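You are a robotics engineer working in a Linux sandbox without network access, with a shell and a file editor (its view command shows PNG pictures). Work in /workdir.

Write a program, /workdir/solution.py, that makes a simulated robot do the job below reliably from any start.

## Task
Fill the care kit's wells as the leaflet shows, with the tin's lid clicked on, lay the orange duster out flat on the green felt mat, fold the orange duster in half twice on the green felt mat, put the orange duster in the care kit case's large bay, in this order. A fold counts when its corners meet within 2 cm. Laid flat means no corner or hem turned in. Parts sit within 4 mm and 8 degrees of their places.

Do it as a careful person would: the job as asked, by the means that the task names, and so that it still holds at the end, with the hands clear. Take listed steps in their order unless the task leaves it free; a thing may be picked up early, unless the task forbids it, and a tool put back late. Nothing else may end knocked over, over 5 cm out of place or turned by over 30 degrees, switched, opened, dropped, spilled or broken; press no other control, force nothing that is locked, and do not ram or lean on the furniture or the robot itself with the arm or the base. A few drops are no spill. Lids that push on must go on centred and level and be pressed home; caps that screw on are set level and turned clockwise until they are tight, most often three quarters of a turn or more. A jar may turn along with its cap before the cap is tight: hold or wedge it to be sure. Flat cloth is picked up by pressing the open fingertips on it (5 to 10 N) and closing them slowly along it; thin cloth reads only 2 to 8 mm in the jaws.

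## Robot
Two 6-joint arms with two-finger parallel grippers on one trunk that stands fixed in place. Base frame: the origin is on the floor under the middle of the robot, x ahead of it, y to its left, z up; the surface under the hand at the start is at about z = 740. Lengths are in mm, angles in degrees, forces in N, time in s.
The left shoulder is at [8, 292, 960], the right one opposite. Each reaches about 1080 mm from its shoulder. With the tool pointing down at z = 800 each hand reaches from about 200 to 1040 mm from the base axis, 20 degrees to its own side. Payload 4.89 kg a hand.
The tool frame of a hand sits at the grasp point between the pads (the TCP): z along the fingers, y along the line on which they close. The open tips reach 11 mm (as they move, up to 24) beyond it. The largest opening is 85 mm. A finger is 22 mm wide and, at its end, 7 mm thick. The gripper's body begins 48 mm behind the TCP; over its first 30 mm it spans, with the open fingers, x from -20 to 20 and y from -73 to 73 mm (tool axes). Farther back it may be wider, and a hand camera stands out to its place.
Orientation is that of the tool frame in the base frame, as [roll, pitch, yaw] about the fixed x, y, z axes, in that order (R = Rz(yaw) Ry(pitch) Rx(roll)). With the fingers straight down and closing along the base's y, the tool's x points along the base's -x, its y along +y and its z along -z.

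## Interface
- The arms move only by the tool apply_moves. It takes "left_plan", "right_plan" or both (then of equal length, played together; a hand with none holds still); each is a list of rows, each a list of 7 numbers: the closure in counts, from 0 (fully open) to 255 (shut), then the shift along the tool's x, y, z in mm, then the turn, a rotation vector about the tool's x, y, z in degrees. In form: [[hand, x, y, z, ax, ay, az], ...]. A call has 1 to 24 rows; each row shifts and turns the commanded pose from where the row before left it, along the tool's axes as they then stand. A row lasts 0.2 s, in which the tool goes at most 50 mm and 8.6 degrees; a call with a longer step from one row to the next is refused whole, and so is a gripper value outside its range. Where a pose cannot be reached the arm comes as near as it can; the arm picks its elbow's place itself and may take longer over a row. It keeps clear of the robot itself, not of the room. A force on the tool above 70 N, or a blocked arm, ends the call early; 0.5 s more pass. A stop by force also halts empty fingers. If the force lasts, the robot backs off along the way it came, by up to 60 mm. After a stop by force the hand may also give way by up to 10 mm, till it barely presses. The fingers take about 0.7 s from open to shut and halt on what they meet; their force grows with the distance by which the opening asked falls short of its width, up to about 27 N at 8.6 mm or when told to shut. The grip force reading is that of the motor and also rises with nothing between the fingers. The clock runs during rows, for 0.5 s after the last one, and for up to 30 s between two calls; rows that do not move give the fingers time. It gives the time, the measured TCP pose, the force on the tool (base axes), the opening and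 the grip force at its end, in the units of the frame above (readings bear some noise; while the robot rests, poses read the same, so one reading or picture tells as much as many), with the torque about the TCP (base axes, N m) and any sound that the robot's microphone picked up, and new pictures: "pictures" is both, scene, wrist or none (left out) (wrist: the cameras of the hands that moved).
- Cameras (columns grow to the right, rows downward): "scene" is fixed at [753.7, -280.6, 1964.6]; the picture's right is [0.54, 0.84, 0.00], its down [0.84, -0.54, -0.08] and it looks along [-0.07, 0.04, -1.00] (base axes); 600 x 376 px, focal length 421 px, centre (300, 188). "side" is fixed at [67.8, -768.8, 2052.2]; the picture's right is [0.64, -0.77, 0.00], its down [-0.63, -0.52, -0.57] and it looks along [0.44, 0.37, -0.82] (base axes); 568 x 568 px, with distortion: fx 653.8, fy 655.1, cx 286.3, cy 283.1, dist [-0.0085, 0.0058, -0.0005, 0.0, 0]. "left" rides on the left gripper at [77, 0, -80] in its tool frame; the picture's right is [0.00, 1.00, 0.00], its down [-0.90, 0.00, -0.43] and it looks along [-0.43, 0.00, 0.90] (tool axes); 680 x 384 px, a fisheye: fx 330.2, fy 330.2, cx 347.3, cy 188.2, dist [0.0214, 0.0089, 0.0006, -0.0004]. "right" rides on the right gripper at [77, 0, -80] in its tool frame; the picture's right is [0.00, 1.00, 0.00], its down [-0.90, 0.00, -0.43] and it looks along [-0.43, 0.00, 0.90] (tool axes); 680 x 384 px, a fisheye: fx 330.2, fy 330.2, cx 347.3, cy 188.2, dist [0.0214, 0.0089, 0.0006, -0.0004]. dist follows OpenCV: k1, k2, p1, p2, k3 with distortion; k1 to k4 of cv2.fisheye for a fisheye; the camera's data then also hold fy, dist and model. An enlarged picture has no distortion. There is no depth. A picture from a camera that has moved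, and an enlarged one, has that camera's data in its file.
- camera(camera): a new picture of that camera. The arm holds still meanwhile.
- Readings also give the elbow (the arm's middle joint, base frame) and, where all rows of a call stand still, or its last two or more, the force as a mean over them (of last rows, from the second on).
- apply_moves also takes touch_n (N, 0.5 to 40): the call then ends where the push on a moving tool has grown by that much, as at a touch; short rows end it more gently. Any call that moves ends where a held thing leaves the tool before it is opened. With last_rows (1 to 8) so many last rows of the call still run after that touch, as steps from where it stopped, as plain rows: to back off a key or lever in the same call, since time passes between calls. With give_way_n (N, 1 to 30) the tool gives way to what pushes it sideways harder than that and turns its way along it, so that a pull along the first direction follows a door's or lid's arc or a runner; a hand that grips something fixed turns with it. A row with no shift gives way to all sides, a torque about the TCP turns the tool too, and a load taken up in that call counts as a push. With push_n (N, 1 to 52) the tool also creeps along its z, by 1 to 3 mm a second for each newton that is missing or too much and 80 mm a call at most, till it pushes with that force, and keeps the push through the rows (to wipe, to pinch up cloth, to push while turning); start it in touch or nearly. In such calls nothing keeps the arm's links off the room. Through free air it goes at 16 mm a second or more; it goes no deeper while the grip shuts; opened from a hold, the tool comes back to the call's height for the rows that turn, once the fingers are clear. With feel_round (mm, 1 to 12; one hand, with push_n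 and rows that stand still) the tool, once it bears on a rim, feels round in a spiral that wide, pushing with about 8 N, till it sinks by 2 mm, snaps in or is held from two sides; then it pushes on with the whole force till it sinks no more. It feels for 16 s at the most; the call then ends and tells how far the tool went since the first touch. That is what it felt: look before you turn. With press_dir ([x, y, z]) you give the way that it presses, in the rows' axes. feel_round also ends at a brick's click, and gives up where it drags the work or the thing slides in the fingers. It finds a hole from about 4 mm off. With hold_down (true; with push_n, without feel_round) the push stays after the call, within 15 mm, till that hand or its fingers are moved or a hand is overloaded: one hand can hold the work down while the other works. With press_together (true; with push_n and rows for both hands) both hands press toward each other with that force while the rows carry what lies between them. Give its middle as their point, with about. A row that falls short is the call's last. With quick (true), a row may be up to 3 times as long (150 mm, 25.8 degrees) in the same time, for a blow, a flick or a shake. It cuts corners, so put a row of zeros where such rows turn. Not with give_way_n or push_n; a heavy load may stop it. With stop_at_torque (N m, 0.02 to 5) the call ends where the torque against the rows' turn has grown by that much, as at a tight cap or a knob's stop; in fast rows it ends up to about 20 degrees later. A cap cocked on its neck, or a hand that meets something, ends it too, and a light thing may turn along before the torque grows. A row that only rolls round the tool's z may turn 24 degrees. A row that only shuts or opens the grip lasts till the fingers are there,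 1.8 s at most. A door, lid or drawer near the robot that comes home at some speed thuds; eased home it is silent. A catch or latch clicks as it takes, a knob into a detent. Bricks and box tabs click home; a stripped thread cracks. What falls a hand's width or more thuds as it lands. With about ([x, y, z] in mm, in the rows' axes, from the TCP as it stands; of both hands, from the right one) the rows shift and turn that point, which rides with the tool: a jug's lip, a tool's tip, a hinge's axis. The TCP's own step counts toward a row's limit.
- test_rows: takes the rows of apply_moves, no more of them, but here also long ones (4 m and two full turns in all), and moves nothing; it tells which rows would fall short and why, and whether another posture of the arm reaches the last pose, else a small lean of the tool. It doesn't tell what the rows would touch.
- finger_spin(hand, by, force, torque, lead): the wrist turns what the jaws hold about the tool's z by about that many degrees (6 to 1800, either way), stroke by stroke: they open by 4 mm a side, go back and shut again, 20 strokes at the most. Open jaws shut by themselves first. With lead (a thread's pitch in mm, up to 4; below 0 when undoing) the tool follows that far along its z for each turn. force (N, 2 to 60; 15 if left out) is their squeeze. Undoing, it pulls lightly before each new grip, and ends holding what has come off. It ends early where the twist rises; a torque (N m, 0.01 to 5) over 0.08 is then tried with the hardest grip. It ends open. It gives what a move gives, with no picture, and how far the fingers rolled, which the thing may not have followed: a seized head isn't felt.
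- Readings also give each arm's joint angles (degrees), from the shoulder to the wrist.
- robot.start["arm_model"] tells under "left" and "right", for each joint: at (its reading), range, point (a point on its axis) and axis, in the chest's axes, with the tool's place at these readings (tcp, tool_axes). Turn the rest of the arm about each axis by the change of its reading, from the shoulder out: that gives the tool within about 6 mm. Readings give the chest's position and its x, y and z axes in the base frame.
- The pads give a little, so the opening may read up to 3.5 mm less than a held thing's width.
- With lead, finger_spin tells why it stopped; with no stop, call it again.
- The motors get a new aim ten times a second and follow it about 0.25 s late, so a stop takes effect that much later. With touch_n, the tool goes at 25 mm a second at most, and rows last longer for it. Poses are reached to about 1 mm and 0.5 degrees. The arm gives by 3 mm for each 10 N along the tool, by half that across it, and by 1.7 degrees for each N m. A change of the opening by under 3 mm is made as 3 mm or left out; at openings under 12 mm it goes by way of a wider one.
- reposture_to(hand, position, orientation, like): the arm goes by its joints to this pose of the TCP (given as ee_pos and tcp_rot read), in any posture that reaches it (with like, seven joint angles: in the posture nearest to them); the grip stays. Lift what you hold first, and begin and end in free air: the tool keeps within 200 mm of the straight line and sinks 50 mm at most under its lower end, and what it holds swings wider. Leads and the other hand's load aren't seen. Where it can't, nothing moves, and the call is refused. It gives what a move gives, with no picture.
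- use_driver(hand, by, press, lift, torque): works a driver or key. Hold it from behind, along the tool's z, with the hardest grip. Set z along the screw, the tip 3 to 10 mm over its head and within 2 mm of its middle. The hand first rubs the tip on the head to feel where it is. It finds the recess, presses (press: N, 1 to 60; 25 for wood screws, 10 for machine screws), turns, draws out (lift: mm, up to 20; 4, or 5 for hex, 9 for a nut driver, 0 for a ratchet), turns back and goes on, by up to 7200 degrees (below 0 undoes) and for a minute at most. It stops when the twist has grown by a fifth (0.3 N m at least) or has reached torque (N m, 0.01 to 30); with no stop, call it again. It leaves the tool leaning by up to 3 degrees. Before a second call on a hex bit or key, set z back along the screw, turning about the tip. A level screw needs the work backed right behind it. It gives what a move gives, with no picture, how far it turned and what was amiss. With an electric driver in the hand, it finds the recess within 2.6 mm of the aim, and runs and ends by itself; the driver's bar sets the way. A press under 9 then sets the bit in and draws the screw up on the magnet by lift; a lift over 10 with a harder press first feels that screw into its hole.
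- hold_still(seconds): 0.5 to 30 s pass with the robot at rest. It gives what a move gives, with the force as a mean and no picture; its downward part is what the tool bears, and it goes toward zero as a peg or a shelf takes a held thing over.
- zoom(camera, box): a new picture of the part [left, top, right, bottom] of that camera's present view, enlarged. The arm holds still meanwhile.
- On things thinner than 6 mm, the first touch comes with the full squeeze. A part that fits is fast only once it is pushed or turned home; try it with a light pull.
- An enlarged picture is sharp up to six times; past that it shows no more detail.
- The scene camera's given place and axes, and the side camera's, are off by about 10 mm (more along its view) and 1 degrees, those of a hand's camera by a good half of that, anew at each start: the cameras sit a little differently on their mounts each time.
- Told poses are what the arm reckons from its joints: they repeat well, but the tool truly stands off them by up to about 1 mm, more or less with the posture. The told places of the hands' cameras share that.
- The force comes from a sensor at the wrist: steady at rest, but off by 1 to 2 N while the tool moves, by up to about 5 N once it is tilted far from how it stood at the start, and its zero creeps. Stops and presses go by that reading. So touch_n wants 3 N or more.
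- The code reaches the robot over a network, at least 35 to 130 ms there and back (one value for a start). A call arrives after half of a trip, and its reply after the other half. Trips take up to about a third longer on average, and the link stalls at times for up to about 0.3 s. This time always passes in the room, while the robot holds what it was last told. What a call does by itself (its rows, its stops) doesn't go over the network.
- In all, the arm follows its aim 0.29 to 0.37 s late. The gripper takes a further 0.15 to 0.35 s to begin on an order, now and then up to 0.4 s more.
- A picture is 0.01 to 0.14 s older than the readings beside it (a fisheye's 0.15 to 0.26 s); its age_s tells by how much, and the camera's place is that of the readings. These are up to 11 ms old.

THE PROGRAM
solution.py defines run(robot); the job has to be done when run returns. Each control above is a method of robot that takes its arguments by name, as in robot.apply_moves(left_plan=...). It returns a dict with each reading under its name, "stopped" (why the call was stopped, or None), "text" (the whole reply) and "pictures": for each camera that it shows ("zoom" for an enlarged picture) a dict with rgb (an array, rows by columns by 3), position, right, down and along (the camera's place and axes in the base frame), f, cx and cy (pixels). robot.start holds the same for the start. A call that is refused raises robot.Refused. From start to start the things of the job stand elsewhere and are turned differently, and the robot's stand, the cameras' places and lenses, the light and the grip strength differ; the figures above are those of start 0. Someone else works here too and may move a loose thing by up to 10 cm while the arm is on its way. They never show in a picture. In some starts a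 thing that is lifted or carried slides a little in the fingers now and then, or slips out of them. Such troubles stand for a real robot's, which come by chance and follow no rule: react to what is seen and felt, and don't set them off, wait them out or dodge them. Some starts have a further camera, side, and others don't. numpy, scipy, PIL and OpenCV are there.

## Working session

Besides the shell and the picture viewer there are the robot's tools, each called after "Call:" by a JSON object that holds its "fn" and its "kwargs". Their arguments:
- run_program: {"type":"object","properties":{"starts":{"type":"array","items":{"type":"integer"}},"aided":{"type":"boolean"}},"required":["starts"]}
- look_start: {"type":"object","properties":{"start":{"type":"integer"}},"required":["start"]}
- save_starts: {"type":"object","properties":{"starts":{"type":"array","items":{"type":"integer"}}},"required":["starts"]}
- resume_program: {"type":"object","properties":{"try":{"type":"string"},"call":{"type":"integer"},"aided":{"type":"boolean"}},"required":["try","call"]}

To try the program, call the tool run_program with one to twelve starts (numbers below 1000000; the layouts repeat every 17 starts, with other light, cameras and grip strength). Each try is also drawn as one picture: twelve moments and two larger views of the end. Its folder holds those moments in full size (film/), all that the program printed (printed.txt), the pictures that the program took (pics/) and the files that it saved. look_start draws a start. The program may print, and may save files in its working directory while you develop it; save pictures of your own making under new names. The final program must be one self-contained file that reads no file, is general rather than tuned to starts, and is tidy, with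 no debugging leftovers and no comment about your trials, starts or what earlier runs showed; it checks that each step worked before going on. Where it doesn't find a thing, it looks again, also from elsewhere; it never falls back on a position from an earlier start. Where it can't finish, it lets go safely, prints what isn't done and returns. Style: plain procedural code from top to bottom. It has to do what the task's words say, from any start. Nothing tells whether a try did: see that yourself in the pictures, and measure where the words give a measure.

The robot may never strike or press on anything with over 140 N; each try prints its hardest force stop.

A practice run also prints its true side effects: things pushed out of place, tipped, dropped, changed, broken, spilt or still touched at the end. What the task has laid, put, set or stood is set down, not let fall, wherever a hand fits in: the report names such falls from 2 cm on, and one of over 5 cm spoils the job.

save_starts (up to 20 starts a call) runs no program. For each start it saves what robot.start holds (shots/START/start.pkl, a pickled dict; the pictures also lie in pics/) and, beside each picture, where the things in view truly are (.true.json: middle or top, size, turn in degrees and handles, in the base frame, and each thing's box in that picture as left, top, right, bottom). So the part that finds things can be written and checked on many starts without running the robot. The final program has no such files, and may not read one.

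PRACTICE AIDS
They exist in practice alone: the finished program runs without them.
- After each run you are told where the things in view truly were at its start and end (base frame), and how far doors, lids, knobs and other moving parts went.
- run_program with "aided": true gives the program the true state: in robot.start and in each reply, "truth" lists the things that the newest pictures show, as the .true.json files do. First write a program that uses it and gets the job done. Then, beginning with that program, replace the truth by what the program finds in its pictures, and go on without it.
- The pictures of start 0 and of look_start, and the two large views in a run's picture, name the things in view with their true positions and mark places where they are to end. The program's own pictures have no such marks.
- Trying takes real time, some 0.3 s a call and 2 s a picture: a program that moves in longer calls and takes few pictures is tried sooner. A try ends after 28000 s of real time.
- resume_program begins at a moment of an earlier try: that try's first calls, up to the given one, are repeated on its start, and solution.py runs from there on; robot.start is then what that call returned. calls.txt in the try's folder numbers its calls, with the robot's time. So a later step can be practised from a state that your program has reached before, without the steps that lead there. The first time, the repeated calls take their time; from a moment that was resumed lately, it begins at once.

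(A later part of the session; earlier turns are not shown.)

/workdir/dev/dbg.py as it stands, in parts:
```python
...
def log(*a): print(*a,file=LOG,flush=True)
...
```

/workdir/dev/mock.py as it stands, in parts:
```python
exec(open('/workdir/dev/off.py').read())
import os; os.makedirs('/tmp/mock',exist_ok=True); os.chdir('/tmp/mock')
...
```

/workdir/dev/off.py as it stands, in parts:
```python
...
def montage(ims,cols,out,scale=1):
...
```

Call:
{"fn": "run_program", "kwargs": {"starts": [68,69,71,72,74,76,77,78,80,81,82,84], "aided": true}}

```text
start 68: the program ran to its end; ended at 752 s after 413 calls; force stops 0; side effects: none; picture: runs/066_start68/film.png
truly, at the start (base frame, mm): care kit case middle [669.0, -566.0, 753.0], turned -158.0 degrees; beeswax tin middle [591.0, 77.0, 755.0], turned -142.0 degrees; buffing brush middle [717.0, 266.0, 755.0], turned 78.0 degrees; leather oil bottle middle [770.0, 163.0, 778.0], turned 174.0 degrees; leather dye bottle middle [726.0, 36.0, 774.0], turned 170.0 degrees; wool dauber middle [523.0, 41.0, 766.0], turned -99.0 degrees; edge slicker middle [587.0, 217.0, 754.0], turned 8.0 degrees; suede eraser middle [699.0, 134.0, 757.0], turned -40.0 degrees; beeswax tin lid middle [600.0, 359.0, 744.0], turned -20.0 degrees; orange duster middle [583.0, -67.0, 758.0], its own corners [[502.0, 25.0, 749.0], [565.0, -72.0, 744.0], [556.0, -124.0, 743.0], [638.0, 12.0, 742.0]], 27% lying open; green felt mat top [720.0, -180.0, 742.0], turned -90.0 degrees; care kit case's large bay top [698.0, -639.0, 746.0], turned -158.0 degrees; kit leaflet middle [909.0, 240.0, 873.0], turned -90.0 degrees
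truly, at the end (base frame, mm): care kit case middle [669.0, -566.0, 753.0], turned -158.0 degrees; beeswax tin middle [672.0, -431.0, 761.0], turned -153.0 degrees; buffing brush middle [584.0, -456.0, 761.0], turned 23.0 degrees; leather oil bottle middle [708.0, -491.0, 784.0], turned 151.0 degrees; leather dye bottle middle [671.0, -521.0, 780.0], turned 167.0 degrees; wool dauber middle [593.0, -553.0, 772.0], turned -112.0 degrees; edge slicker middle [603.0, -498.0, 760.0], turned 22.0 degrees; suede eraser middle [632.0, -537.0, 763.0], turned -158.0 degrees; beeswax tin lid middle [672.0, -431.0, 774.0], turned -52.0 degrees; orange duster middle [691.0, -643.0, 751.0], its own corners [[731.0, -562.0, 747.0], [735.0, -573.0, 758.0], [730.0, -564.0, 763.0], [729.0, -559.0, 749.0]], 24% lying open; green felt mat top [720.0, -180.0, 742.0], turned -90.0 degrees; care kit case's large bay top [698.0, -639.0, 746.0], turned -158.0 degrees; kit leaflet middle [909.0, 240.0, 873.0], turned -90.0 degrees

start 69: the program ran to its end; ended at 849 s after 484 calls; force stops 0; side effects: none; picture: runs/066_start69/film.png
truly, at the start (base frame, mm): care kit case middle [504.0, -375.0, 753.0], turned -80.0 degrees; beeswax tin middle [352.0, 307.0, 755.0], turned 73.0 degrees; buffing brush middle [552.0, 398.0, 755.0], turned 89.0 degrees; leather oil bottle middle [423.0, 470.0, 778.0], turned 130.0 degrees; leather dye bottle middle [456.0, 396.0, 774.0], turned 175.0 degrees; wool dauber middle [551.0, 510.0, 766.0], turned 27.0 degrees; edge slicker middle [428.0, 300.0, 754.0], turned -105.0 degrees; suede eraser middle [517.0, 286.0, 757.0], turned -114.0 degrees; beeswax tin lid middle [389.0, 397.0, 744.0], turned -103.0 degrees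; orange duster middle [450.0, 80.0, 762.0], its own corners [[369.0, 92.0, 751.0], [445.0, 73.0, 742.0], [427.0, 10.0, 743.0], [480.0, 162.0, 743.0]], 22% lying open; green felt mat top [520.0, 20.0, 742.0], turned -90.0 degrees; care kit case's large bay top [581.0, -361.0, 746.0], turned -80.0 degrees; kit leaflet middle [709.0, 440.0, 873.0], turned -90.0 degrees
truly, at the end (base frame, mm): care kit case middle [504.0, -375.0, 753.0], turned -80.0 degrees; beeswax tin middle [371.0, -344.0, 761.0], turned -71.0 degrees; buffing brush middle [378.0, -434.0, 761.0], turned -80.0 degrees; leather oil bottle middle [439.0, -320.0, 784.0], turned -93.0 degrees; leather dye bottle middle [460.0, -362.0, 780.0], turned 1.0 degrees; wool dauber middle [476.0, -446.0, 772.0], turned -156.0 degrees; edge slicker middle [423.0, -423.0, 760.0], turned 100.0 degrees; suede eraser middle [468.0, -403.0, 763.0], turned -80.0 degrees; beeswax tin lid middle [371.0, -344.0, 774.0], turned 143.0 degrees; orange duster middle [582.0, -360.0, 751.0], its own corners [[662.0, -408.0, 761.0], [651.0, -398.0, 757.0], [649.0, -424.0, 747.0], [649.0, -419.0, 749.0]], 25% lying open; green felt mat top [520.0, 20.0, 742.0], turned -90.0 degrees; care kit case's large bay top [580.0, -361.0, 746.0], turned -80.0 degrees; kit leaflet middle [709.0, 440.0, 873.0], turned -90.0 degrees

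start 71: the program ran to its end; ended at 675 s after 378 calls; force stops 0; side effects: none; picture: runs/066_start71/film.png
truly, at the start (base frame, mm): care kit case middle [646.0, -544.0, 754.0], turned 16.0 degrees; beeswax tin middle [658.0, 13.0, 755.0], turned -8.0 degrees; buffing brush middle [577.0, 24.0, 755.0], turned 91.0 degrees; leather oil bottle middle [771.0, -34.0, 779.0], turned -157.0 degrees; leather dye bottle middle [634.0, 81.0, 774.0], turned -137.0 degrees; wool dauber middle [722.0, 191.0, 766.0], turned -114.0 degrees; edge slicker middle [613.0, 166.0, 754.0], turned -76.0 degrees; suede eraser middle [765.0, 95.0, 757.0], turned 144.0 degrees; beeswax tin lid middle [546.0, 164.0, 744.0], turned 87.0 degrees; orange duster middle [558.0, -110.0, 758.0], its own corners [[488.0, -125.0, 733.0], [541.0, -124.0, 745.0], [661.0, -198.0, 743.0], [548.0, -18.0, 741.0]], 33% lying open; green felt mat top [720.0, -230.0, 742.0], turned -90.0 degrees; care kit case's large bay top [625.0, -469.0, 748.0], turned 16.0 degrees; kit leaflet middle [909.0, 190.0, 873.0], turned -90.0 degrees
truly, at the end (base frame, mm): care kit case middle [647.0, -544.0, 754.0], turned 16.0 degrees; beeswax tin middle [631.0, -679.0, 761.0], turned -58.0 degrees; buffing brush middle [719.0, -663.0, 762.0], turned 16.0 degrees; leather oil bottle middle [599.0, -614.0, 785.0], turned -159.0 degrees; leather dye bottle middle [638.0, -589.0, 781.0], turned -153.0 degrees; wool dauber middle [720.0, -565.0, 773.0], turned -136.0 degrees; edge slicker middle [705.0, -618.0, 761.0], turned -164.0 degrees; suede eraser middle [680.0, -577.0, 764.0], turned 16.0 degrees; beeswax tin lid middle [631.0, -679.0, 774.0], turned 61.0 degrees; orange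 duster middle [618.0, -466.0, 753.0], its own corners [[652.0, -379.0, 749.0], [655.0, -382.0, 749.0], [652.0, -381.0, 758.0], [662.0, -395.0, 755.0]], 24% lying open; green felt mat top [720.0, -230.0, 742.0], turned -90.0 degrees; care kit case's large bay top [625.0, -469.0, 748.0], turned 16.0 degrees; kit leaflet middle [909.0, 190.0, 873.0], turned -90.0 degrees

start 72: the program ran to its end; ended at 389 s after 205 calls; force stops 0; side effects: none; picture: runs/066_start72/film.png
truly, at the start (base frame, mm): care kit case middle [861.0, -544.0, 754.0], turned -34.0 degrees; beeswax tin middle [845.0, 374.0, 755.0], turned 59.0 degrees; buffing brush middle [828.0, 99.0, 755.0], turned 3.0 degrees; leather oil bottle middle [765.0, 154.0, 778.0], turned 20.0 degrees; leather dye bottle middle [876.0, 154.0, 774.0], turned 122.0 degrees; wool dauber middle [672.0, 220.0, 766.0], turned 26.0 degrees; edge slicker middle [881.0, 244.0, 754.0], turned 7.0 degrees; suede eraser middle [745.0, 81.0, 757.0], turned -107.0 degrees; beeswax tin lid middle [759.0, 12.0, 746.0], turned -176.0 degrees; orange duster middle [750.0, -48.0, 762.0], its own corners [[671.0, -22.0, 752.0], [739.0, -65.0, 743.0], [728.0, -96.0, 743.0], [782.0, 31.0, 749.0]], 21% lying open; green felt mat top [870.0, -180.0, 742.0], turned -90.0 degrees; care kit case's large bay top [905.0, -479.0, 748.0], turned -34.0 degrees
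truly, at the end (base frame, mm): care kit case middle [860.0, -544.0, 754.0], turned -34.0 degrees; beeswax tin middle [748.0, -617.0, 761.0], turned -23.0 degrees; buffing brush middle [828.0, 99.0, 755.0], turned 3.0 degrees; leather oil bottle middle [765.0, 154.0, 778.0], turned 20.0 degrees; leather dye bottle middle [876.0, 154.0, 774.0], turned 122.0 degrees; wool dauber middle [672.0, 220.0, 766.0], turned 26.0 degrees; edge slicker middle [881.0, 244.0, 754.0], turned 7.0 degrees; suede eraser middle [745.0, 81.0, 757.0], turned -107.0 degrees; beeswax tin lid middle [759.0, 12.0, 746.0], turned -176.0 degrees; orange duster middle [750.0, -47.0, 759.0], its own corners [[671.0, -22.0, 752.0], [739.0, -65.0, 743.0], [725.0, -106.0, 743.0], [783.0, 32.0, 752.0]], 22% lying open; green felt mat top [870.0, -180.0, 742.0], turned -90.0 degrees; care kit case's large bay top [904.0, -479.0, 748.0], turned -34.0 degrees; kit leaflet middle [1052.0, 235.0, 873.0], turned -94.0 degrees

start 74: the program ran to its end; ended at 1011 s after 519 calls; force stops 0; side effects: none; picture: runs/066_start74/film.png
truly, at the start (base frame, mm): care kit case middle [666.0, -409.0, 753.0], turned 151.0 degrees; beeswax tin middle [493.0, 214.0, 755.0], turned -152.0 degrees; buffing brush middle [574.0, 486.0, 755.0], turned -136.0 degrees; leather oil bottle middle [526.0, 390.0, 778.0], turned 140.0 degrees; leather dye bottle middle [719.0, 200.0, 774.0], turned -83.0 degrees; wool dauber middle [680.0, 492.0, 766.0], turned 30.0 degrees; edge slicker middle [624.0, 395.0, 754.0], turned 4.0 degrees; suede eraser middle [689.0, 282.0, 757.0], turned 60.0 degrees; beeswax tin lid middle [616.0, 201.0, 744.0], turned 155.0 degrees; orange duster middle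 [554.0, 57.0, 760.0], its own corners [[465.0, 90.0, 750.0], [535.0, 50.0, 743.0], [570.0, -26.0, 755.0], [595.0, 135.0, 743.0]], 28% lying open; green felt mat top [670.0, -30.0, 742.0], turned -90.0 degrees; care kit case's large bay top [629.0, -478.0, 746.0], turned 151.0 degrees; kit leaflet middle [857.0, 382.0, 873.0], turned -90.0 degrees
truly, at the end (base frame, mm): care kit case middle [666.0, -409.0, 753.0], turned 151.0 degrees; beeswax tin middle [773.0, -324.0, 761.0], turned 134.0 degrees; buffing brush middle [696.0, -274.0, 761.0], turned 152.0 degrees; leather oil bottle middle [748.0, -391.0, 784.0], turned 43.0 degrees; leather dye bottle middle [703.0, -382.0, 780.0], turned -160.0 degrees; wool dauber middle [628.0, -344.0, 772.0], turned -73.0 degrees; edge slicker middle [676.0, -316.0, 760.0], turned -29.0 degrees; suede eraser middle [666.0, -362.0, 763.0], turned 151.0 degrees; beeswax tin lid middle [773.0, -324.0, 774.0], turned 87.0 degrees; orange duster middle [647.0, -513.0, 761.0], its own corners [[718.0, -609.0, 755.0], [692.0, -426.0, 747.0], [692.0, -419.0, 751.0], [694.0, -581.0, 756.0]], 29% lying open; green felt mat top [670.0, -30.0, 742.0], turned -90.0 degrees; care kit case's large bay top [629.0, -478.0, 746.0], turned 151.0 degrees; kit leaflet middle [857.0, 382.0, 873.0], turned -90.0 degrees

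start 76: the program ran to its end; ended at 1133 s after 611 calls; force stops 0; side effects: none; picture: runs/066_start76/film.png
truly, at the start (base frame, mm): care kit case middle [728.0, -357.0, 754.0], turned -17.0 degrees; beeswax tin middle [785.0, 204.0, 755.0], turned 88.0 degrees; buffing brush middle [728.0, 379.0, 755.0], turned 113.0 degrees; leather oil bottle middle [776.0, 292.0, 778.0], turned -177.0 degrees; leather dye bottle middle [577.0, 213.0, 774.0], turned 108.0 degrees; wool dauber middle [576.0, 67.0, 767.0], turned 29.0 degrees; edge slicker middle [793.0, 447.0, 754.0], turned -98.0 degrees; suede eraser middle [645.0, 209.0, 757.0], turned 97.0 degrees; beeswax tin lid middle [647.0, 281.0, 744.0], turned 161.0 degrees; orange duster middle [645.0, 104.0, 759.0], its own corners [[546.0, 132.0, 745.0], [624.0, 96.0, 742.0], [653.0, 38.0, 753.0], [689.0, 217.0, 741.0]], 33% lying open; green felt mat top [770.0, -30.0, 742.0], turned -90.0 degrees; care kit case's large bay top [751.0, -282.0, 748.0], turned -17.0 degrees; kit leaflet middle [959.0, 390.0, 873.0], turned -90.0 degrees
truly, at the end (base frame, mm): care kit case middle [728.0, -357.0, 754.0], turned -17.0 degrees; beeswax tin middle [642.0, -461.0, 761.0], turned 48.0 degrees; buffing brush middle [725.0, -495.0, 762.0], turned 163.0 degrees; leather oil bottle middle [649.0, -390.0, 785.0], turned 117.0 degrees; leather dye bottle middle [696.0, -390.0, 781.0], turned 50.0 degrees; wool dauber middle [780.0, -415.0, 773.0], turned -23.0 degrees; edge slicker middle [735.0, -450.0, 761.0], turned 162.0 degrees; suede eraser middle [738.0, -402.0, 764.0], turned 163.0 degrees; beeswax tin lid middle [642.0, -461.0, 774.0], turned 108.0 degrees; orange duster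 middle [722.0, 80.0, 751.0], its own corners [[748.0, 149.0, 743.0], [769.0, 146.0, 743.0], [790.0, 142.0, 743.0], [794.0, 113.0, 743.0]], 22% lying open; green felt mat top [770.0, -30.0, 742.0], turned -90.0 degrees; care kit case's large bay top [751.0, -282.0, 748.0], turned -17.0 degrees; kit leaflet middle [959.0, 390.0, 873.0], turned -90.0 degrees

start 77: the program ran to its end; ended at 1456 s after 759 calls; force stops 0; side effects: none; picture: runs/066_start77/film.png
truly, at the start (base frame, mm): care kit case middle [757.0, -596.0, 753.0], turned -136.0 degrees; beeswax tin middle [572.0, -174.0, 756.0], turned -82.0 degrees; buffing brush middle [662.0, 173.0, 755.0], turned 81.0 degrees; leather oil bottle middle [737.0, 93.0, 778.0], turned -51.0 degrees; leather dye bottle middle [824.0, 54.0, 774.0], turned -14.0 degrees; wool dauber middle [607.0, 263.0, 766.0], turned 44.0 degrees; edge slicker middle [765.0, 205.0, 754.0], turned 86.0 degrees; beeswax tin lid middle [558.0, -42.0, 744.0], turned 123.0 degrees; orange duster middle [641.0, -1.0, 763.0], its own corners [[570.0, 26.0, 756.0], [635.0, -30.0, 745.0], [628.0, -104.0, 744.0], [667.0, 73.0, 741.0]], 21% lying open; green felt mat top [770.0, -180.0, 742.0], turned -90.0 degrees; care kit case's large bay top [811.0, -652.0, 746.0], turned -136.0 degrees
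truly, at the end (base frame, mm): care kit case middle [757.0, -596.0, 753.0], turned -136.0 degrees; beeswax tin middle [709.0, -470.0, 761.0], turned -48.0 degrees; buffing brush middle [637.0, -527.0, 761.0], turned 44.0 degrees; leather oil bottle middle [765.0, -511.0, 784.0], turned -34.0 degrees; leather dye bottle middle [741.0, -553.0, 780.0], turned 7.0 degrees; wool dauber middle [682.0, -614.0, 772.0], turned 47.0 degrees; edge slicker middle [670.0, -558.0, 760.0], turned -135.0 degrees; suede eraser middle [712.0, -583.0, 763.0], turned 44.0 degrees; beeswax tin lid middle [709.0, -470.0, 774.0], turned 147.0 degrees; orange duster middle [808.0, -660.0, 752.0], its own corners [[818.0, -580.0, 758.0], [818.0, -567.0, 752.0], [802.0, -561.0, 748.0], [817.0, -579.0, 757.0]], 26% lying open; green felt mat top [770.0, -180.0, 742.0], turned -90.0 degrees; care kit case's large bay top [811.0, -652.0, 746.0], turned -136.0 degrees; kit leaflet middle [959.0, 240.0, 873.0], turned -90.0 degrees

start 78: the program ran to its end; ended at 827 s after 459 calls; force stops 0; side effects: none; picture: runs/066_start78/film.png
truly, at the start (base frame, mm): care kit case middle [774.0, -441.0, 754.0], turned -133.0 degrees; beeswax tin middle [638.0, 117.0, 755.0], turned -140.0 degrees; buffing brush middle [638.0, 256.0, 755.0], turned -159.0 degrees; leather oil bottle middle [751.0, 167.0, 778.0], turned -119.0 degrees; leather dye bottle middle [588.0, 321.0, 774.0], turned 49.0 degrees; wool dauber middle [782.0, 95.0, 766.0], turned 107.0 degrees; edge slicker middle [774.0, 376.0, 754.0], turned 168.0 degrees; suede eraser middle [781.0, 250.0, 757.0], turned -100.0 degrees; beeswax tin lid middle [663.0, 368.0, 744.0], turned 63.0 degrees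; orange duster middle [706.0, -17.0, 761.0], its own corners [[618.0, 4.0, 760.0], [690.0, -18.0, 743.0], [696.0, -79.0, 743.0], [722.0, 78.0, 741.0]], 25% lying open; green felt mat top [770.0, -130.0, 742.0], turned -90.0 degrees; care kit case's large bay top [831.0, -494.0, 747.0], turned -133.0 degrees; kit leaflet middle [956.0, 290.0, 873.0], turned -90.0 degrees
truly, at the end (base frame, mm): care kit case middle [774.0, -441.0, 754.0], turned -133.0 degrees; beeswax tin middle [720.0, -318.0, 763.0], turned -126.0 degrees; buffing brush middle [651.0, -378.0, 763.0], turned -133.0 degrees; leather oil bottle middle [777.0, -356.0, 786.0], turned -112.0 degrees; leather dye bottle middle [756.0, -399.0, 781.0], turned 43.0 degrees; wool dauber middle [700.0, -462.0, 773.0], turned 90.0 degrees; edge slicker middle [687.0, -407.0, 761.0], turned -133.0 degrees; suede eraser middle [730.0, -430.0, 764.0], turned -133.0 degrees; beeswax tin lid middle [720.0, -318.0, 776.0], turned 54.0 degrees; orange duster middle [835.0, -495.0, 751.0], its own corners [[833.0, -401.0, 753.0], [839.0, -415.0, 754.0], [839.0, -403.0, 749.0], [833.0, -399.0, 751.0]], 27% lying open; green felt mat top [770.0, -130.0, 742.0], turned -90.0 degrees; care kit case's large bay top [831.0, -494.0, 747.0], turned -133.0 degrees; kit leaflet middle [956.0, 290.0, 873.0], turned -90.0 degrees

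start 80: the program ran to its end; ended at 667 s after 373 calls; force stops 0; side effects: kit cloth on the floor; picture: runs/066_start80/film.png
truly, at the start (base frame, mm): care kit case middle [838.0, -380.0, 753.0], turned -68.0 degrees; beeswax tin middle [577.0, 9.0, 757.0], turned -11.0 degrees; buffing brush middle [699.0, 390.0, 755.0], turned 135.0 degrees; leather oil bottle middle [755.0, 291.0, 778.0], turned 46.0 degrees; leather dye bottle middle [809.0, 371.0, 774.0], turned -128.0 degrees; wool dauber middle [671.0, 213.0, 766.0], turned 160.0 degrees; edge slicker middle [816.0, 461.0, 754.0], turned -84.0 degrees; suede eraser middle [620.0, 377.0, 757.0], turned -41.0 degrees; beeswax tin lid middle [596.0, 251.0, 744.0], turned -47.0 degrees; orange duster middle [604.0, 105.0, 751.0], its own corners [[500.0, 136.0, 709.0], [602.0, 100.0, 744.0], [687.0, -30.0, 743.0], [643.0, 208.0, 741.0]], 37% lying open; green felt mat top [770.0, -30.0, 742.0], turned -90.0 degrees; care kit case's large bay top [911.0, -351.0, 746.0], turned -68.0 degrees
truly, at the end (base frame, mm): care kit case middle [838.0, -379.0, 753.0], turned -69.0 degrees; beeswax tin middle [704.0, -376.0, 761.0], turned -112.0 degrees; buffing brush middle [729.0, -462.0, 761.0], turned 111.0 degrees; leather oil bottle middle [764.0, -340.0, 784.0], turned -72.0 degrees; leather dye bottle middle [793.0, -376.0, 780.0], turned 107.0 degrees; wool dauber middle [826.0, -454.0, 772.0], turned 51.0 degrees; edge slicker middle [769.0, -443.0, 760.0], turned 111.0 degrees; suede eraser middle [808.0, -415.0, 763.0], turned -68.0 degrees; beeswax tin lid middle [704.0, -376.0, 774.0], turned -143.0 degrees; orange duster middle [520.0, -177.0, 9.0], its own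 corners [[460.0, -359.0, 1.0], [600.0, -181.0, 4.0], [559.0, -29.0, 1.0], [593.0, -195.0, 1.0]], 41% lying open; green felt mat top [770.0, -30.0, 742.0], turned -90.0 degrees; care kit case's large bay top [911.0, -351.0, 746.0], turned -69.0 degrees

start 81: the program ran to its end; ended at 1391 s after 746 calls; force stops 0; side effects: none; picture: runs/066_start81/film.png
truly, at the start (base frame, mm): care kit case middle [842.0, -383.0, 754.0], turned 20.0 degrees; beeswax tin middle [728.0, 278.0, 755.0], turned 151.0 degrees; buffing brush middle [857.0, 396.0, 755.0], turned 149.0 degrees; leather oil bottle middle [690.0, 203.0, 778.0], turned -13.0 degrees; leather dye bottle middle [815.0, 241.0, 774.0], turned 90.0 degrees; wool dauber middle [790.0, 185.0, 766.0], turned -78.0 degrees; edge slicker middle [907.0, 493.0, 754.0], turned -60.0 degrees; suede eraser middle [814.0, 291.0, 757.0], turned 92.0 degrees; beeswax tin lid middle [898.0, 227.0, 744.0], turned 34.0 degrees; orange duster middle [783.0, 46.0, 762.0], its own corners [[700.0, 33.0, 757.0], [771.0, 42.0, 743.0], [772.0, -19.0, 752.0], [765.0, 151.0, 743.0]], 27% lying open; green felt mat top [870.0, -30.0, 742.0], turned -90.0 degrees; care kit case's large bay top [815.0, -310.0, 748.0], turned 20.0 degrees; kit leaflet middle [1059.0, 390.0, 873.0], turned -90.0 degrees
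truly, at the end (base frame, mm): care kit case middle [842.0, -383.0, 754.0], turned 20.0 degrees; beeswax tin middle [838.0, -519.0, 761.0], turned 118.0 degrees; buffing brush middle [924.0, -495.0, 762.0], turned -159.0 degrees; leather oil bottle middle [801.0, -458.0, 785.0], turned -28.0 degrees; leather dye bottle middle [838.0, -429.0, 781.0], turned 79.0 degrees; wool dauber middle [918.0, -397.0, 773.0], turned -132.0 degrees; edge slicker middle [905.0, -453.0, 761.0], turned 20.0 degrees; suede eraser middle [878.0, -413.0, 764.0], turned 20.0 degrees; beeswax tin lid middle [838.0, -519.0, 774.0], turned 14.0 degrees; orange duster middle [841.0, 39.0, 749.0], its own corners [[920.0, 45.0, 744.0], [905.0, 97.0, 745.0], [898.0, 132.0, 743.0], [886.0, 119.0, 745.0]], 26% lying open; green felt mat top [870.0, -30.0, 742.0], turned -90.0 degrees; care kit case's large bay top [815.0, -310.0, 748.0], turned 20.0 degrees; kit leaflet middle [1063.0, 397.0, 873.0], turned -89.0 degrees

start 82: the program ran to its end; ended at 919 s after 485 calls; force stops 0; side effects: none; picture: runs/066_start82/film.png
truly, at the start (base frame, mm): care kit case middle [753.0, -528.0, 753.0], turned -105.0 degrees; beeswax tin middle [521.0, -75.0, 756.0], turned -156.0 degrees; buffing brush middle [669.0, 132.0, 755.0], turned 103.0 degrees; leather oil bottle middle [758.0, 90.0, 778.0], turned 114.0 degrees; leather dye bottle middle [766.0, 234.0, 774.0], turned 23.0 degrees; wool dauber middle [618.0, 42.0, 766.0], turned 1.0 degrees; edge slicker middle [671.0, 274.0, 754.0], turned 157.0 degrees; suede eraser middle [592.0, 106.0, 757.0], turned -129.0 degrees; beeswax tin lid middle [562.0, 184.0, 744.0], turned 96.0 degrees; orange duster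 middle [599.0, -15.0, 765.0], its own corners [[529.0, 43.0, 759.0], [589.0, -19.0, 743.0], [569.0, -66.0, 743.0], [618.0, 66.0, 756.0]], 24% lying open; green felt mat top [720.0, -180.0, 742.0], turned -90.0 degrees; care kit case's large bay top [829.0, -549.0, 746.0], turned -105.0 degrees; kit leaflet middle [909.0, 240.0, 873.0], turned -90.0 degrees
truly, at the end (base frame, mm): care kit case middle [753.0, -528.0, 753.0], turned -105.0 degrees; beeswax tin middle [648.0, -445.0, 761.0], turned 74.0 degrees; buffing brush middle [616.0, -530.0, 761.0], turned -104.0 degrees; leather oil bottle middle [717.0, -453.0, 784.0], turned 162.0 degrees; leather dye bottle middle [719.0, -498.0, 780.0], turned -132.0 degrees; wool dauber middle [699.0, -581.0, 772.0], turned -132.0 degrees; edge slicker middle [661.0, -539.0, 760.0], turned 76.0 degrees; suede eraser middle [708.0, -540.0, 763.0], turned -105.0 degrees; beeswax tin lid middle [648.0, -445.0, 774.0], turned -59.0 degrees; orange duster middle [831.0, -555.0, 751.0], its own corners [[769.0, -486.0, 754.0], [782.0, -483.0, 756.0], [797.0, -469.0, 747.0], [796.0, -471.0, 749.0]], 26% lying open; green felt mat top [720.0, -180.0, 742.0], turned -90.0 degrees; care kit case's large bay top [829.0, -549.0, 746.0], turned -105.0 degrees; kit leaflet middle [909.0, 240.0, 873.0], turned -90.0 degrees

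start 84: the program ran to its end; ended at 1277 s after 679 calls; force stops 0; side effects: none; picture: runs/066_start84/film.png
truly, at the start (base frame, mm): care kit case middle [714.0, -436.0, 754.0], turned -80.0 degrees; beeswax tin middle [549.0, 54.0, 755.0], turned 4.0 degrees; buffing brush middle [745.0, 121.0, 755.0], turned 77.0 degrees; leather oil bottle middle [682.0, 359.0, 778.0], turned 82.0 degrees; leather dye bottle middle [552.0, 230.0, 774.0], turned 37.0 degrees; wool dauber middle [649.0, 290.0, 766.0], turned -104.0 degrees; edge slicker middle [679.0, 217.0, 754.0], turned -165.0 degrees; suede eraser middle [580.0, 288.0, 757.0], turned 73.0 degrees; beeswax tin lid middle [675.0, 133.0, 744.0], turned -95.0 degrees; orange duster middle [620.0, -73.0, 761.0], its own corners [[534.0, -46.0, 756.0], [600.0, -82.0, 743.0], [592.0, -131.0, 743.0], [677.0, 17.0, 741.0]], 25% lying open; green felt mat top [720.0, -180.0, 742.0], turned -90.0 degrees; care kit case's large bay top [791.0, -422.0, 747.0], turned -80.0 degrees; kit leaflet middle [909.0, 240.0, 873.0], turned -90.0 degrees
truly, at the end (base frame, mm): care kit case middle [714.0, -436.0, 754.0], turned -80.0 degrees; beeswax tin middle [583.0, -407.0, 763.0], turned -110.0 degrees; buffing brush middle [591.0, -496.0, 762.0], turned -80.0 degrees; leather oil bottle middle [649.0, -382.0, 786.0], turned -55.0 degrees; leather dye bottle middle [671.0, -424.0, 781.0], turned -86.0 degrees; wool dauber middle [689.0, -508.0, 773.0], turned 112.0 degrees; edge slicker middle [635.0, -486.0, 761.0], turned 100.0 degrees; suede eraser middle [679.0, -466.0, 764.0], turned 100.0 degrees; beeswax tin lid middle [583.0, -407.0, 775.0], turned 148.0 degrees; orange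 duster middle [643.0, -151.0, 746.0], its own corners [[706.0, -271.0, 743.0], [702.0, -22.0, 746.0], [700.0, -12.0, 743.0], [690.0, -260.0, 743.0]], 47% lying open; green felt mat top [720.0, -180.0, 742.0], turned -90.0 degrees; care kit case's large bay top [791.0, -422.0, 747.0], turned -80.0 degrees
```

```bash
cd /workdir; cat > dev/fl.py <<'E'
import sys,re,ast,numpy as np,itertools
for d in sys.argv[1:]:
    L=open(d+'/log.txt').read().splitlines()
    kit=[l for l in L if 'KIT DONE' in l]
    print('==',d.split('/')[-1],L[0],kit[0] if kit else '','|',L[-2][:70],L[-1])
    n=0; show=False
    for l in L:
        if 'flat?' in l: n+=1; show=False; last=l
        elif l.startswith('   cloth'):
            if not show: continue
            show=False
            c=np.array(ast.literal_eval(re.search(r'\[\[.*\]\]',l).group(0)),float)
            sp=max(np.linalg.norm((a-b)[:2]) for a,b in itertools.combinations(c,2))
            if sp<150: print('      ',(c-c.mean(0)*(1,1,0)).round().astype(int).tolist(),'spread',round(sp))
            else:
                D=np.linalg.norm((c[:,None]-c)[...,:2],axis=2)+np.eye(4)*999
                print('      ',c.astype(int).tolist(),np.unique(D.min(1).round()))
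        elif 'measured' in l:
            print('      ',re.sub(r' open.*','',prev[10:]) if 0 else '',end='\r') if 0 else None
            c=np.array(ast.literal_eval(re.search(r'\[\[.*\]\]',prev).group(0)),float)
            sp=max(np.linalg.norm((a-b)[:2]) for a,b in itertools.combinations(c,2))
            D=np.linalg.norm((c[:,None]-c)[...,:2],axis=2)+np.eye(4)*999
            print('  ',re.sub(r'^\[(\d+)/\d+ ',r'[\1 ',l).split('|')[0],(c-c.mean(0)*(1,1,0)*(sp<150)).round().astype(int).tolist(),('spread',round(sp)) if sp<150 else np.unique(D.min(1).round()))
        elif any(k in l for k in('fold 1','caught','lifted','in bay?','BRING','REOPEN','LOST','AGAIN')):
            if 'fold 1' in l: print('   rounds',n,last.split('|')[0].split('flat?')[1]); n=0
            l=re.sub(r'^\[(\d+)/\d+ ',r'[\1 ',l); print('  ',l[:120])
        if l.startswith('   cloth'): prev=l
    if n: print('   rounds',n)
    c=np.array(ast.literal_eval(re.search(r'\[\[.*\]\]',prev).group(0)),float) if kit else np.zeros((4,3))
    print('   END spread',round(max(np.linalg.norm((a-b)[:2]) for a,b in itertools.combinations(c,2))))
E
python3 dev/fl.py runs/066*
```

```text
== 066_start68 wall 09:06:05 KIT DONE 09:22:37 273 474.2 | ALL DONE wall 09:46:53
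   rounds 4  1.01 [274.1 265.5 274.6 272.9] 5.45 
   [1808 #353] fold 1 -0.06 [-152.   22. -742.] |  | gap 2.1 2.1Traceback (most recent call last):
  File "/workdir/dev/fl.py", line 20, in <module>
    c=np.array(ast.literal_eval(re.search(r'\[\[.*\]\]',prev).group(0)),float)
                                                        ^^^^
NameError: name 'prev' is not defined
```

```bash
cd /workdir; sed -i 's/^    for l in L:$/    for l in L:\n        if l.startswith("   cloth"): prev=l/' dev/fl.py; python3 dev/fl.py runs/066*
```

```text
== 066_start68 wall 09:06:05 KIT DONE 09:22:37 273 474.2 | ALL DONE wall 09:46:53
   rounds 4  1.01 [274.1 265.5 274.6 272.9] 5.45 
   [1808 #353] fold 1 -0.06 [-152.   22. -742.] |  | gap 2.1 2.1
   [1904 #361] measured [137.4 137.5 269.9 277.2] 6.89  [[-21, 161, 1], [-14, -111, 1], [-17, -115, 2], [-16, 156, 11]] [5. 7.]
   [1995 #371] caught 0.1 1.4 |  | gap 84.8 2.3
   [2014 #372] lifted |  | gap 84.8 2.3
   [2190 #389] measured [137.  137.7 139.9 144.3] 4.26  [[-6, 5, 1], [6, -10, 9], [2, 1, 16], [0, 5, 1]] ('spread', 19)
   [2294 #399] caught 0.04 -2.3 |  | gap 84.8 5.2
   [2307 #400] lifted |  | gap 84.8 5.2
   [2448 #413] in bay? [29.1 18.2] [7.3 8.5] 131.54 137.9 0.91 |  | gap 84.8 85.3
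   END spread 15
== 066_start69 wall 09:07:24 KIT DONE 09:25:52 352 586.5 | ALL DONE wall 09:48:15
   [994 #320] LOST oil right [ 421.3 -248.3  890.1] | stopped in row 16 (right hand): the held thing lef | gap 49.6 0.0 | t
   rounds 5  1.0 [270.3 271.7 268.  271.1] 5.07 
   [1842 #426] fold 1 3.9 [ -65.2   22.  -742. ] |  | gap 2.0 2.0
   [1983 #434] measured [133.7 133.9 272.4 279.8] 5.58  [[71, -118, 1], [71, -110, 1], [71, 162, 1], [70, 153, 3]] [8. 9.]
   [2063 #443] caught 0.04 1.6 |  | gap 85.1 2.5
   [2078 #444] lifted |  | gap 85.1 2.5
   [2232 #461] measured [135.7 137.2 140.5 141.8] 5.23  [[-1, 5, 13], [1, -4, 9], [1, 3, 1], [0, -5, 2]] ('spread', 10)
   [2298 #470] caught 0.0 -2.6 |  | gap 85.1 4.8
   [2305 #471] lifted |  | gap 85.1 4.8
   [2451 #484] in bay? [15.6 15. ] [17.6  7.2] 139.95 143.34 0.89 |  | gap 85.1 85.1
   END spread 26
== 066_start71 wall 09:07:24 KIT DONE 09:19:39 238 403.4 | ALL DONE wall 09:41:33
   rounds 4  1.02 [274.2 268.7 276.2 273.2] 5.36 
   [1408 #317] fold 1 -1.01 [-152.   42. -742.] |  | gap 2.0 2.0
   [1531 #325] measured [134.4 137.  272.8 281.5] 4.93  [[-15, 184, 1], [-13, 178, 1], [-16, -98, 3], [-15, -92, 1]] [6.]
   [1614 #335] caught 0.0 2.2 |  | gap 85.1 3.3
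   [1629 #336] lifted |  | gap 85.1 3.3
   [1757 #355] measured [136.4 137.3 138.7 141.5] 3.44  [[-1, 7, 1], [2, -1, 1], [-2, 4, 6], [2, -9, 7]] ('spread', 16)
   [1834 #365] caught 0.0 2.5 |  | gap 85.1 9.7
   [1852 #366] lifted |  | gap 85.1 9.2
   [2049 #378] in bay? [12.8 21. ] [23.9  5.1] 135.21 138.66 0.89 |  | gap 85.1 85.1
   END spread 19
== 066_start72 wall 09:06:10  | UNFINISHED the lid can't be picked up wall 09:19:39
   END spread 0
== 066_start74 wall 09:06:06 KIT DONE 09:22:01 296 525.5 | ALL DONE wall 09:59:36
   rounds 10  0.99 [273.4 263.4 270.9 267.4] 6.54 
   [2771 #461] fold 1 -5.15 [-152.   22. -742.] |  | gap 2.0 2.0
   [2827 #469] measured [131.9 138.4 267.5 279.5] 9.83  [[-19, 163, 1], [-18, -107, 9], [-16, -117, 2], [-16, 155, 1]] [ 9. 10.]
   [2863 #478] caught 0.0 1.5 |  | gap 85.3 2.4
   [2873 #479] lifted |  | gap 85.3 2.4
   [2974 #496] measured [136.5 138.4 142.1 143.4] 6.0  [[-3, 16, 1], [1, -10, 4], [3, -8, 6], [0, 2, 1]] ('spread', 26)
   [3034 #505] caught 0.11 -2.6 |  | gap 85.3 9.2
   [3046 #506] lifted |  | gap 85.3 9.2
   [3210 #519] in bay? [-37.2   5.2] [ -2.9 -16.7] 131.7 237.17 0.64 |  | gap 85.3 85.3
   END spread 192
== 066_start76 wall 09:07:24 KIT DONE 09:27:33 339 598.8 | UNFINISHED the duster doesn't get folded and put away wall 10:06:03
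   [359 #83] LOST tin right [676.5  91.4 872.3] | stopped in row 5 (right hand): the held thing left | gap 69.1 4.3 | true 
   rounds 5  1.02 [276.  274.1 268.7 274.4] 8.26 
   [2365 #439] fold 1 -0.62 [-152.    38.7 -742. ] |  | gap 1.9 1.6
   [2435 #447] measured [132.2 148.2 272.3 297.9] 22.8  [[-19, 183, 15], [-14, 169, 1], [-30, -106, 1], [0, -89, 1]] [15. 34.]
   [2435 #447] REOPEN True |  | gap 84.9 85.2
   rounds 1  1.02 [272.7 272.1 271.7 276.4] 5.21 
   [2663 #480] fold 1 -0.86 [-152.    38.7 -742. ] |  | gap 1.9 1.9
   [2715 #488] measured [129.3 138.1 277.  282.2] 8.62  [[-23, 177, 5], [-16, 174, 2], [-15, -102, 1], [-13, -94, 1]] [8.]
   [2759 #498] caught 0.06 1.3 |  | gap 85.2 2.5
   [2764 #499] lifted |  | gap 85.2 2.5
   [2867 #518] measured [136.1 136.9 140.7 143. ] 3.1  [[-11, 5, 3], [-2, 4, 1], [5, 5, 8], [7, -15, 6]] ('spread', 27)
   [2945 #528] caught 0.76 2.2 |  | gap 85.2 2.5
   [2988 #532] CATCH AGAIN |  | gap 85.2 50.8
   [3037 #540] caught 0.57 2.8 |  | gap 85.2 8.1
   [3077 #544] CATCH AGAIN |  | gap 85.2 56.1
   [3140 #554] caught 0.43 1.8 |  | gap 85.2 2.5
   [3152 #555] lifted |  | gap 85.2 2.5
   [3201 #560] CATCH AGAIN |  | gap 85.2 61.7
   [3211 #564] measured [116.  127.7 129.7 148.7] 10.73  [[-19, 8, 3], [-4, 7, 1], [10, 5, 1], [12, -20, 1]] ('spread', 42)
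   [3285 #574] caught 0.96 2.7 |  | gap 85.2 2.5
   [3323 #578] CATCH AGAIN |  | gap 85.2 49.9
   [3371 #589] caught 0.62 1.2 |  | gap 85.2 3.1
   [3400 #593] CATCH AGAIN |  | gap 85.2 56.1
   [3456 #602] caught 0.62 2.4 |  | gap 85.2 3.7
   [3506 #606] CATCH AGAIN |  | gap 85.2 61.7
   END spread 58
== 066_start77 wall 09:07:19 KIT DONE 09:24:40 286 506.7 | ALL DONE wall 10:35:30
   rounds 6  1.01 [275.  265.2 270.6 276.2] 5.33 
   [2203 #394] fold 1 -3.57 [-152.   22. -742.] |  | gap 2.0 2.0
   [2298 #402] measured [137.1 138.  275.1 277.1] 6.24  [[-15, 160, 1], [-16, -113, 1], [-19, -118, 1], [-13, 153, 1]] [6. 7.]
   [2337 #411] caught 0.75 1.8 |  | gap 85.2 7.6
   [2394 #415] CATCH AGAIN |  | gap 85.2 46.0
   [2437 #423] caught 0.65 1.4 |  | gap 85.2 2.8
   [2467 #427] CATCH AGAIN |  | gap 85.2 52.0
   [2508 #435] caught 0.72 1.8 |  | gap 85.2 2.8
   [2538 #439] CATCH AGAIN |  | gap 85.2 58.0
   [2545 #443] measured [138.1 140.  238.4 265.4] 21.24  [[-14, 157, 3], [-28, -92, 1], [-32, -91, 2], [-13, 152, 1]] [4. 5.]
   rounds 12  1.03 [275.5 275.5 270.1 275.2] 6.52 
   [4533 #672] fold 1 1.48 [-152.   22. -742.] |  | gap 2.0 2.0
   [4642 #680] measured [137.1 139.2 275.6 279.4] 5.73  [[-15, -119, 1], [-15, 153, 4], [-14, 157, 5], [-15, -116, 2]] [3. 4.]
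   [4700 #689] caught 0.28 1.8 |  | gap 85.2 6.8
   [4748 #693] CATCH AGAIN |  | gap 85.2 46.4
   [4814 #701] caught 0.08 1.8 |  | gap 85.2 4.0
   [4826 #702] lifted |  | gap 85.2 3.2
   [4942 #719] measured [138.3 141.3 142.2 144.8] 3.81  [[2, -11, 9], [-1, 8, 3], [-1, 13, 5], [0, -10, 9]] ('spread', 24)
   [5036 #731] caught 0.0 1.5 |  | gap 85.2 4.0
   [5045 #732] lifted |  | gap 85.2 4.0
   [5097 #737] CATCH AGAIN |  | gap 85.2 50.0
   [5160 #745] caught 0.01 2.6 |  | gap 85.2 5.6
   [5172 #746] lifted |  | gap 85.2 5.6
   [5291 #759] in bay? [25.3 10.5] [5.5 8.3] 136.13 150.3 0.86 |  | gap 85.2 85.2
   END spread 25
== 066_start78 wall 09:07:18 KIT DONE 09:22:07 283 489.3 | ALL DONE wall 09:49:40
   rounds 5  1.02 [276.  271.7 267.4 275.1] 6.98 
   [1734 #372] fold 1 2.38 [-152.   42. -742.] |  | gap 2.0 2.0
   [1827 #380] measured [136.9 137.8 275.  276.1] 4.96  [[-15, -97, 1], [-14, -94, 1], [-18, 179, 1], [-14, 179, 2]] [3. 4.]
   [1927 #389] caught 0.21 1.6 |  | gap 84.8 2.8
   [1984 #393] CATCH AGAIN |  | gap 84.8 46.5
   [2056 #401] caught 0.14 1.7 |  | gap 84.8 2.8
   [2112 #405] CATCH AGAIN |  | gap 84.8 52.0
   [2186 #413] caught 0.03 1.9 |  | gap 84.8 2.5
   [2200 #414] lifted |  | gap 84.8 2.5
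   [2316 #433] measured [136.2 138.2 142.2 144.4] 6.51  [[6, 0, 5], [4, -11, 4], [-6, 5, 1], [-2, 7, 3]] ('spread', 19)
   [2398 #444] caught 0.0 -2.3 |  | gap 84.8 4.5
   [2410 #445] lifted |  | gap 84.8 4.5
   [2542 #459] in bay? [17.1 15.8] [18.2 10.2] 135.76 137.09 0.94 |  | gap 84.8 85.2
   END spread 17
== 066_start80 wall 09:06:08 KIT DONE 09:25:27 330 584.9 | UNFINISHED the duster isn't found wall 09:31:57
   rounds 2
   END spread 353
== 066_start81 wall 09:07:24 KIT DONE 09:23:46 307 540.7 | UNFINISHED the duster doesn't get folded and put away wall 10:20:29
   [1513 #352] BRING BACK |  | gap 2.9 2.0
   rounds 11  1.0 [271.8 269.2 266.1 274.7] 7.49 
   [2725 #481] fold 1 0.14 [-152.   22. -742.] |  | gap 2.0 2.0
   [2778 #489] measured [127.8 145.1 270.2 282. ] 11.87  [[-1, -108, 1], [-30, -117, 5], [-20, 159, 1], [-21, 161, 15]] [ 2. 30.]
   [2778 #489] REOPEN True |  | gap 85.1 85.1
   rounds 10  0.99 [266.  269.9 271.4 271.1] 10.52 
   [3389 #607] fold 1 -1.56 [-152.   22. -742.] |  | gap 2.0 2.0
   [3449 #615] measured [129.5 135.7 272.3 281.4] 8.8  [[-27, -117, 1], [-17, -113, 5], [-14, 162, 4], [-13, 155, 4]] [ 7. 11.]
   [3500 #624] caught 0.15 2.0 |  | gap 85.1 10.1
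   [3533 #628] CATCH AGAIN |  | gap 85.1 46.4
   [3564 #636] caught 0.07 1.6 |  | gap 85.1 9.5
   [3569 #637] lifted |  | gap 85.1 9.5
   [3639 #654] measured [134.7 135.  146.6 164.1] 8.05  [[-12, -24, 12], [2, -4, 6], [3, 21, 1], [6, 7, 3]] ('spread', 47)
   [3703 #663] caught 0.08 2.8 |  | gap 85.1 2.3
   [3717 #664] lifted |  | gap 85.1 2.3
   [3775 #669] CATCH AGAIN |  | gap 85.1 50.0
   [3842 #678] caught 0.24 2.3 |  | gap 85.1 2.3
   [3854 #679] lifted |  | gap 85.1 2.3
   [3902 #684] CATCH AGAIN |  | gap 85.1 56.3
   [3966 #692] caught 0.03 2.8 |  | gap 85.1 2.0
   [3975 #693] lifted |  | gap 85.1 2.0
   [4016 #698] CATCH AGAIN |  | gap 85.1 62.5
   [4024 #702] measured [ 85.3 137.8 151.1 171. ] 25.77  [[0, -28, 5], [2, -6, 3], [-2, 25, 1], [0, 10, 3]] ('spread', 53)
   [4085 #711] caught 0.86 2.8 |  | gap 85.1 2.9
   [4110 #715] CATCH AGAIN |  | gap 85.1 50.4
   [4184 #724] caught 1.0 2.5 |  | gap 85.1 2.9
   [4226 #728] CATCH AGAIN |  | gap 85.1 56.0
   [4311 #737] caught 0.99 2.4 |  | gap 85.1 3.2
   [4367 #741] CATCH AGAIN |  | gap 85.1 61.6
   END spread 90
== 066_start82 wall 09:06:05 KIT DONE 09:23:30 279 506.8 | ALL DONE wall 09:56:31
   rounds 7  1.0 [277.  275.  265.6 260.3] 7.29 
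   [2544 #413] fold 1 -1.54 [-152.   22. -742.] |  | gap 2.0 1.5
   [2612 #421] measured [135.  139.2 274.5 275.7] 7.68  [[-17, -115, 2], [-14, -112, 1], [-18, 158, 15], [-14, 156, 13]] [4.]
   [2660 #430] caught 0.0 1.6 |  | gap 85.3 2.4
   [2669 #431] lifted |  | gap 85.3 2.4
   [2764 #448] measured [135.7 136.5 136.5 139.7] 4.71  [[-6, 7, 8], [-3, 4, 14], [3, -3, 1], [6, -9, 2]] ('spread', 20)
   [2809 #458] caught 0.04 2.2 |  | gap 85.3 3.6
   [2816 #459] lifted |  | gap 85.3 3.6
   [2846 #464] CATCH AGAIN |  | gap 85.3 50.4
   [2887 #472] caught 0.04 2.8 |  | gap 85.3 4.8
   [2893 #473] lifted |  | gap 85.3 4.8
   [3026 #485] in bay? [21.9 10.2] [ 6.7 12. ] 143.7 145.35 0.87 |  | gap 85.3 85.3
   END spread 33
== 066_start84 wall 09:06:06 KIT DONE 09:21:08 278 490.3 | UNFINISHED the duster doesn't get folded and put away wall 10:15:44
   rounds 5  1.02 [275.8 269.2 273.6 274.8] 4.54 
   [1718 #368] fold 1 -3.2 [-152.    23.4 -742. ] |  | gap 2.0 2.0
   [1822 #376] measured [137.7 138.1 274.9 279.3] 4.33  [[-15, -115, 1], [-14, 160, 1], [-14, 164, 5], [-19, -107, 16]] [4. 9.]
   [1882 #385] caught 0.0 1.9 |  | gap 84.8 3.1
   [1895 #386] lifted |  | gap 84.8 3.1
   [2075 #403] measured [137.4 138.9 139.3 142.4] 4.05  [[3, -4, 8], [2, 0, 1], [3, 0, 5], [-7, 4, 4]] ('spread', 12)
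   [2199 #413] caught 0.85 -2.2 |  | gap 84.8 5.3
   [2280 #417] CATCH AGAIN |  | gap 84.8 51.2
   [2365 #427] caught 0.79 -2.0 |  | gap 84.8 4.5
   [2398 #431] CATCH AGAIN |  | gap 84.8 56.3
   [2471 #442] caught 0.92 -1.9 |  | gap 84.8 5.3
   [2511 #446] CATCH AGAIN |  | gap 84.8 62.4
   [2519 #450] measured [117.6 129.4 136.1 141.7] 12.65  [[4, -6, 7], [-4, 2, 1], [0, 3, 4], [-1, 2, 4]] ('spread', 11)
   [2573 #459] caught 1.0 -2.5 |  | gap 84.8 3.1
   [2608 #463] CATCH AGAIN |  | gap 84.8 50.1
   [2674 #473] caught 1.0 -1.7 |  | gap 84.8 5.3
   [2709 #477] CATCH AGAIN |  | gap 84.8 56.3
   [2769 #487] caught 1.0 -2.1 |  | gap 84.8 5.6
   [2797 #491] CATCH AGAIN |  | gap 84.8 61.9
   rounds 8  1.01 [275.4 273.4 266.9 271.6] 4.29 
   [3835 #630] fold 1 12.22 [-152.   24. -742.] |  | gap 2.0 2.0
   [3931 #638] measured [135.8 136.7 270.8 282. ] 9.33  [[-15, -117, 6], [-19, 158, 4], [-20, 167, 1], [-14, -109, 2]] [8. 9.]
   [3989 #647] caught 0.14 1.5 |  | gap 85.1 2.5
   [4024 #651] CATCH AGAIN |  | gap 85.1 46.5
   [4069 #659] caught 0.5 1.6 |  | gap 85.1 2.5
   [4102 #663] CATCH AGAIN |  | gap 85.1 52.1
   [4143 #671] caught 0.14 1.6 |  | gap 85.1 2.8
   [4172 #675] CATCH AGAIN |  | gap 85.1 58.5
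   [4178 #679] measured [135.5 144.6 233.6 274.2] 18.78  [[-14, -91, 1], [-18, 157, 4], [-20, 167, 1], [-30, -80, 1]] [10. 19.]
   END spread 258
```

```bash
cd /workdir; cat dev/rows.py | head -20; cat > /tmp/c.py <<'E'
exec(open('/workdir/dev/off.py').read())
import re
ims=[]
for s in sys.argv[1:]:
    d=glob.glob(f'/workdir/runs/066_start{s}')[0]
    L=[l for l in open(d+'/log.txt') if '] caught' in l]
    F=sorted(glob.glob(d+'/d*_caught.png'),key=lambda f:int(re.search(r'/d(\d+)_',f).group(1)))
    for l,f in list(zip(L,F))[:6]:
        im=cv2.resize(np.array(Image.open(f).convert('RGB')),(300,278),interpolation=cv2.INTER_AREA)
        cv2.putText(im,f"{s} {l.split('caught')[1].split('|')[0]} g{l.split()[-1]}",(3,14),0,0.5,(255,255,0),1); ims.append(im)
montage(ims,6,'a.png')
E
python3 /tmp/c.py 77 84 76 81 78
```

```text
import sys,glob
from PIL import Image, ImageDraw
out,h,pat=sys.argv[1],int(sys.argv[2]),sys.argv[3]
rows=[]
for d in sys.argv[4:]:
    r=[]
    for f in sorted(sum([glob.glob(f'{d}/{p}') for p in pat.split(',')],[])):
        im=Image.open(f).convert('RGB'); im=im.resize((im.width*h//im.height,h),Image.LANCZOS)
        ImageDraw.Draw(im).text((3,3),d.split('/')[-1]+' '+f.split('/')[-1][:-4],fill=(255,0,255)); r.append(im)
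    cur=[];w=0
    for im in r:
        if w+im.width>2040: rows.append(cur);cur=[];w=0
        cur.append(im);w+=im.width
    if cur: rows.append(cur)
M=Image.new('RGB',(max(sum(i.width for i in r) for r in rows),h*len(rows)))
for j,r in enumerate(rows):
    x=0
    for im in r: M.paste(im,(x,j*h)); x+=im.width
M.save(out)
```

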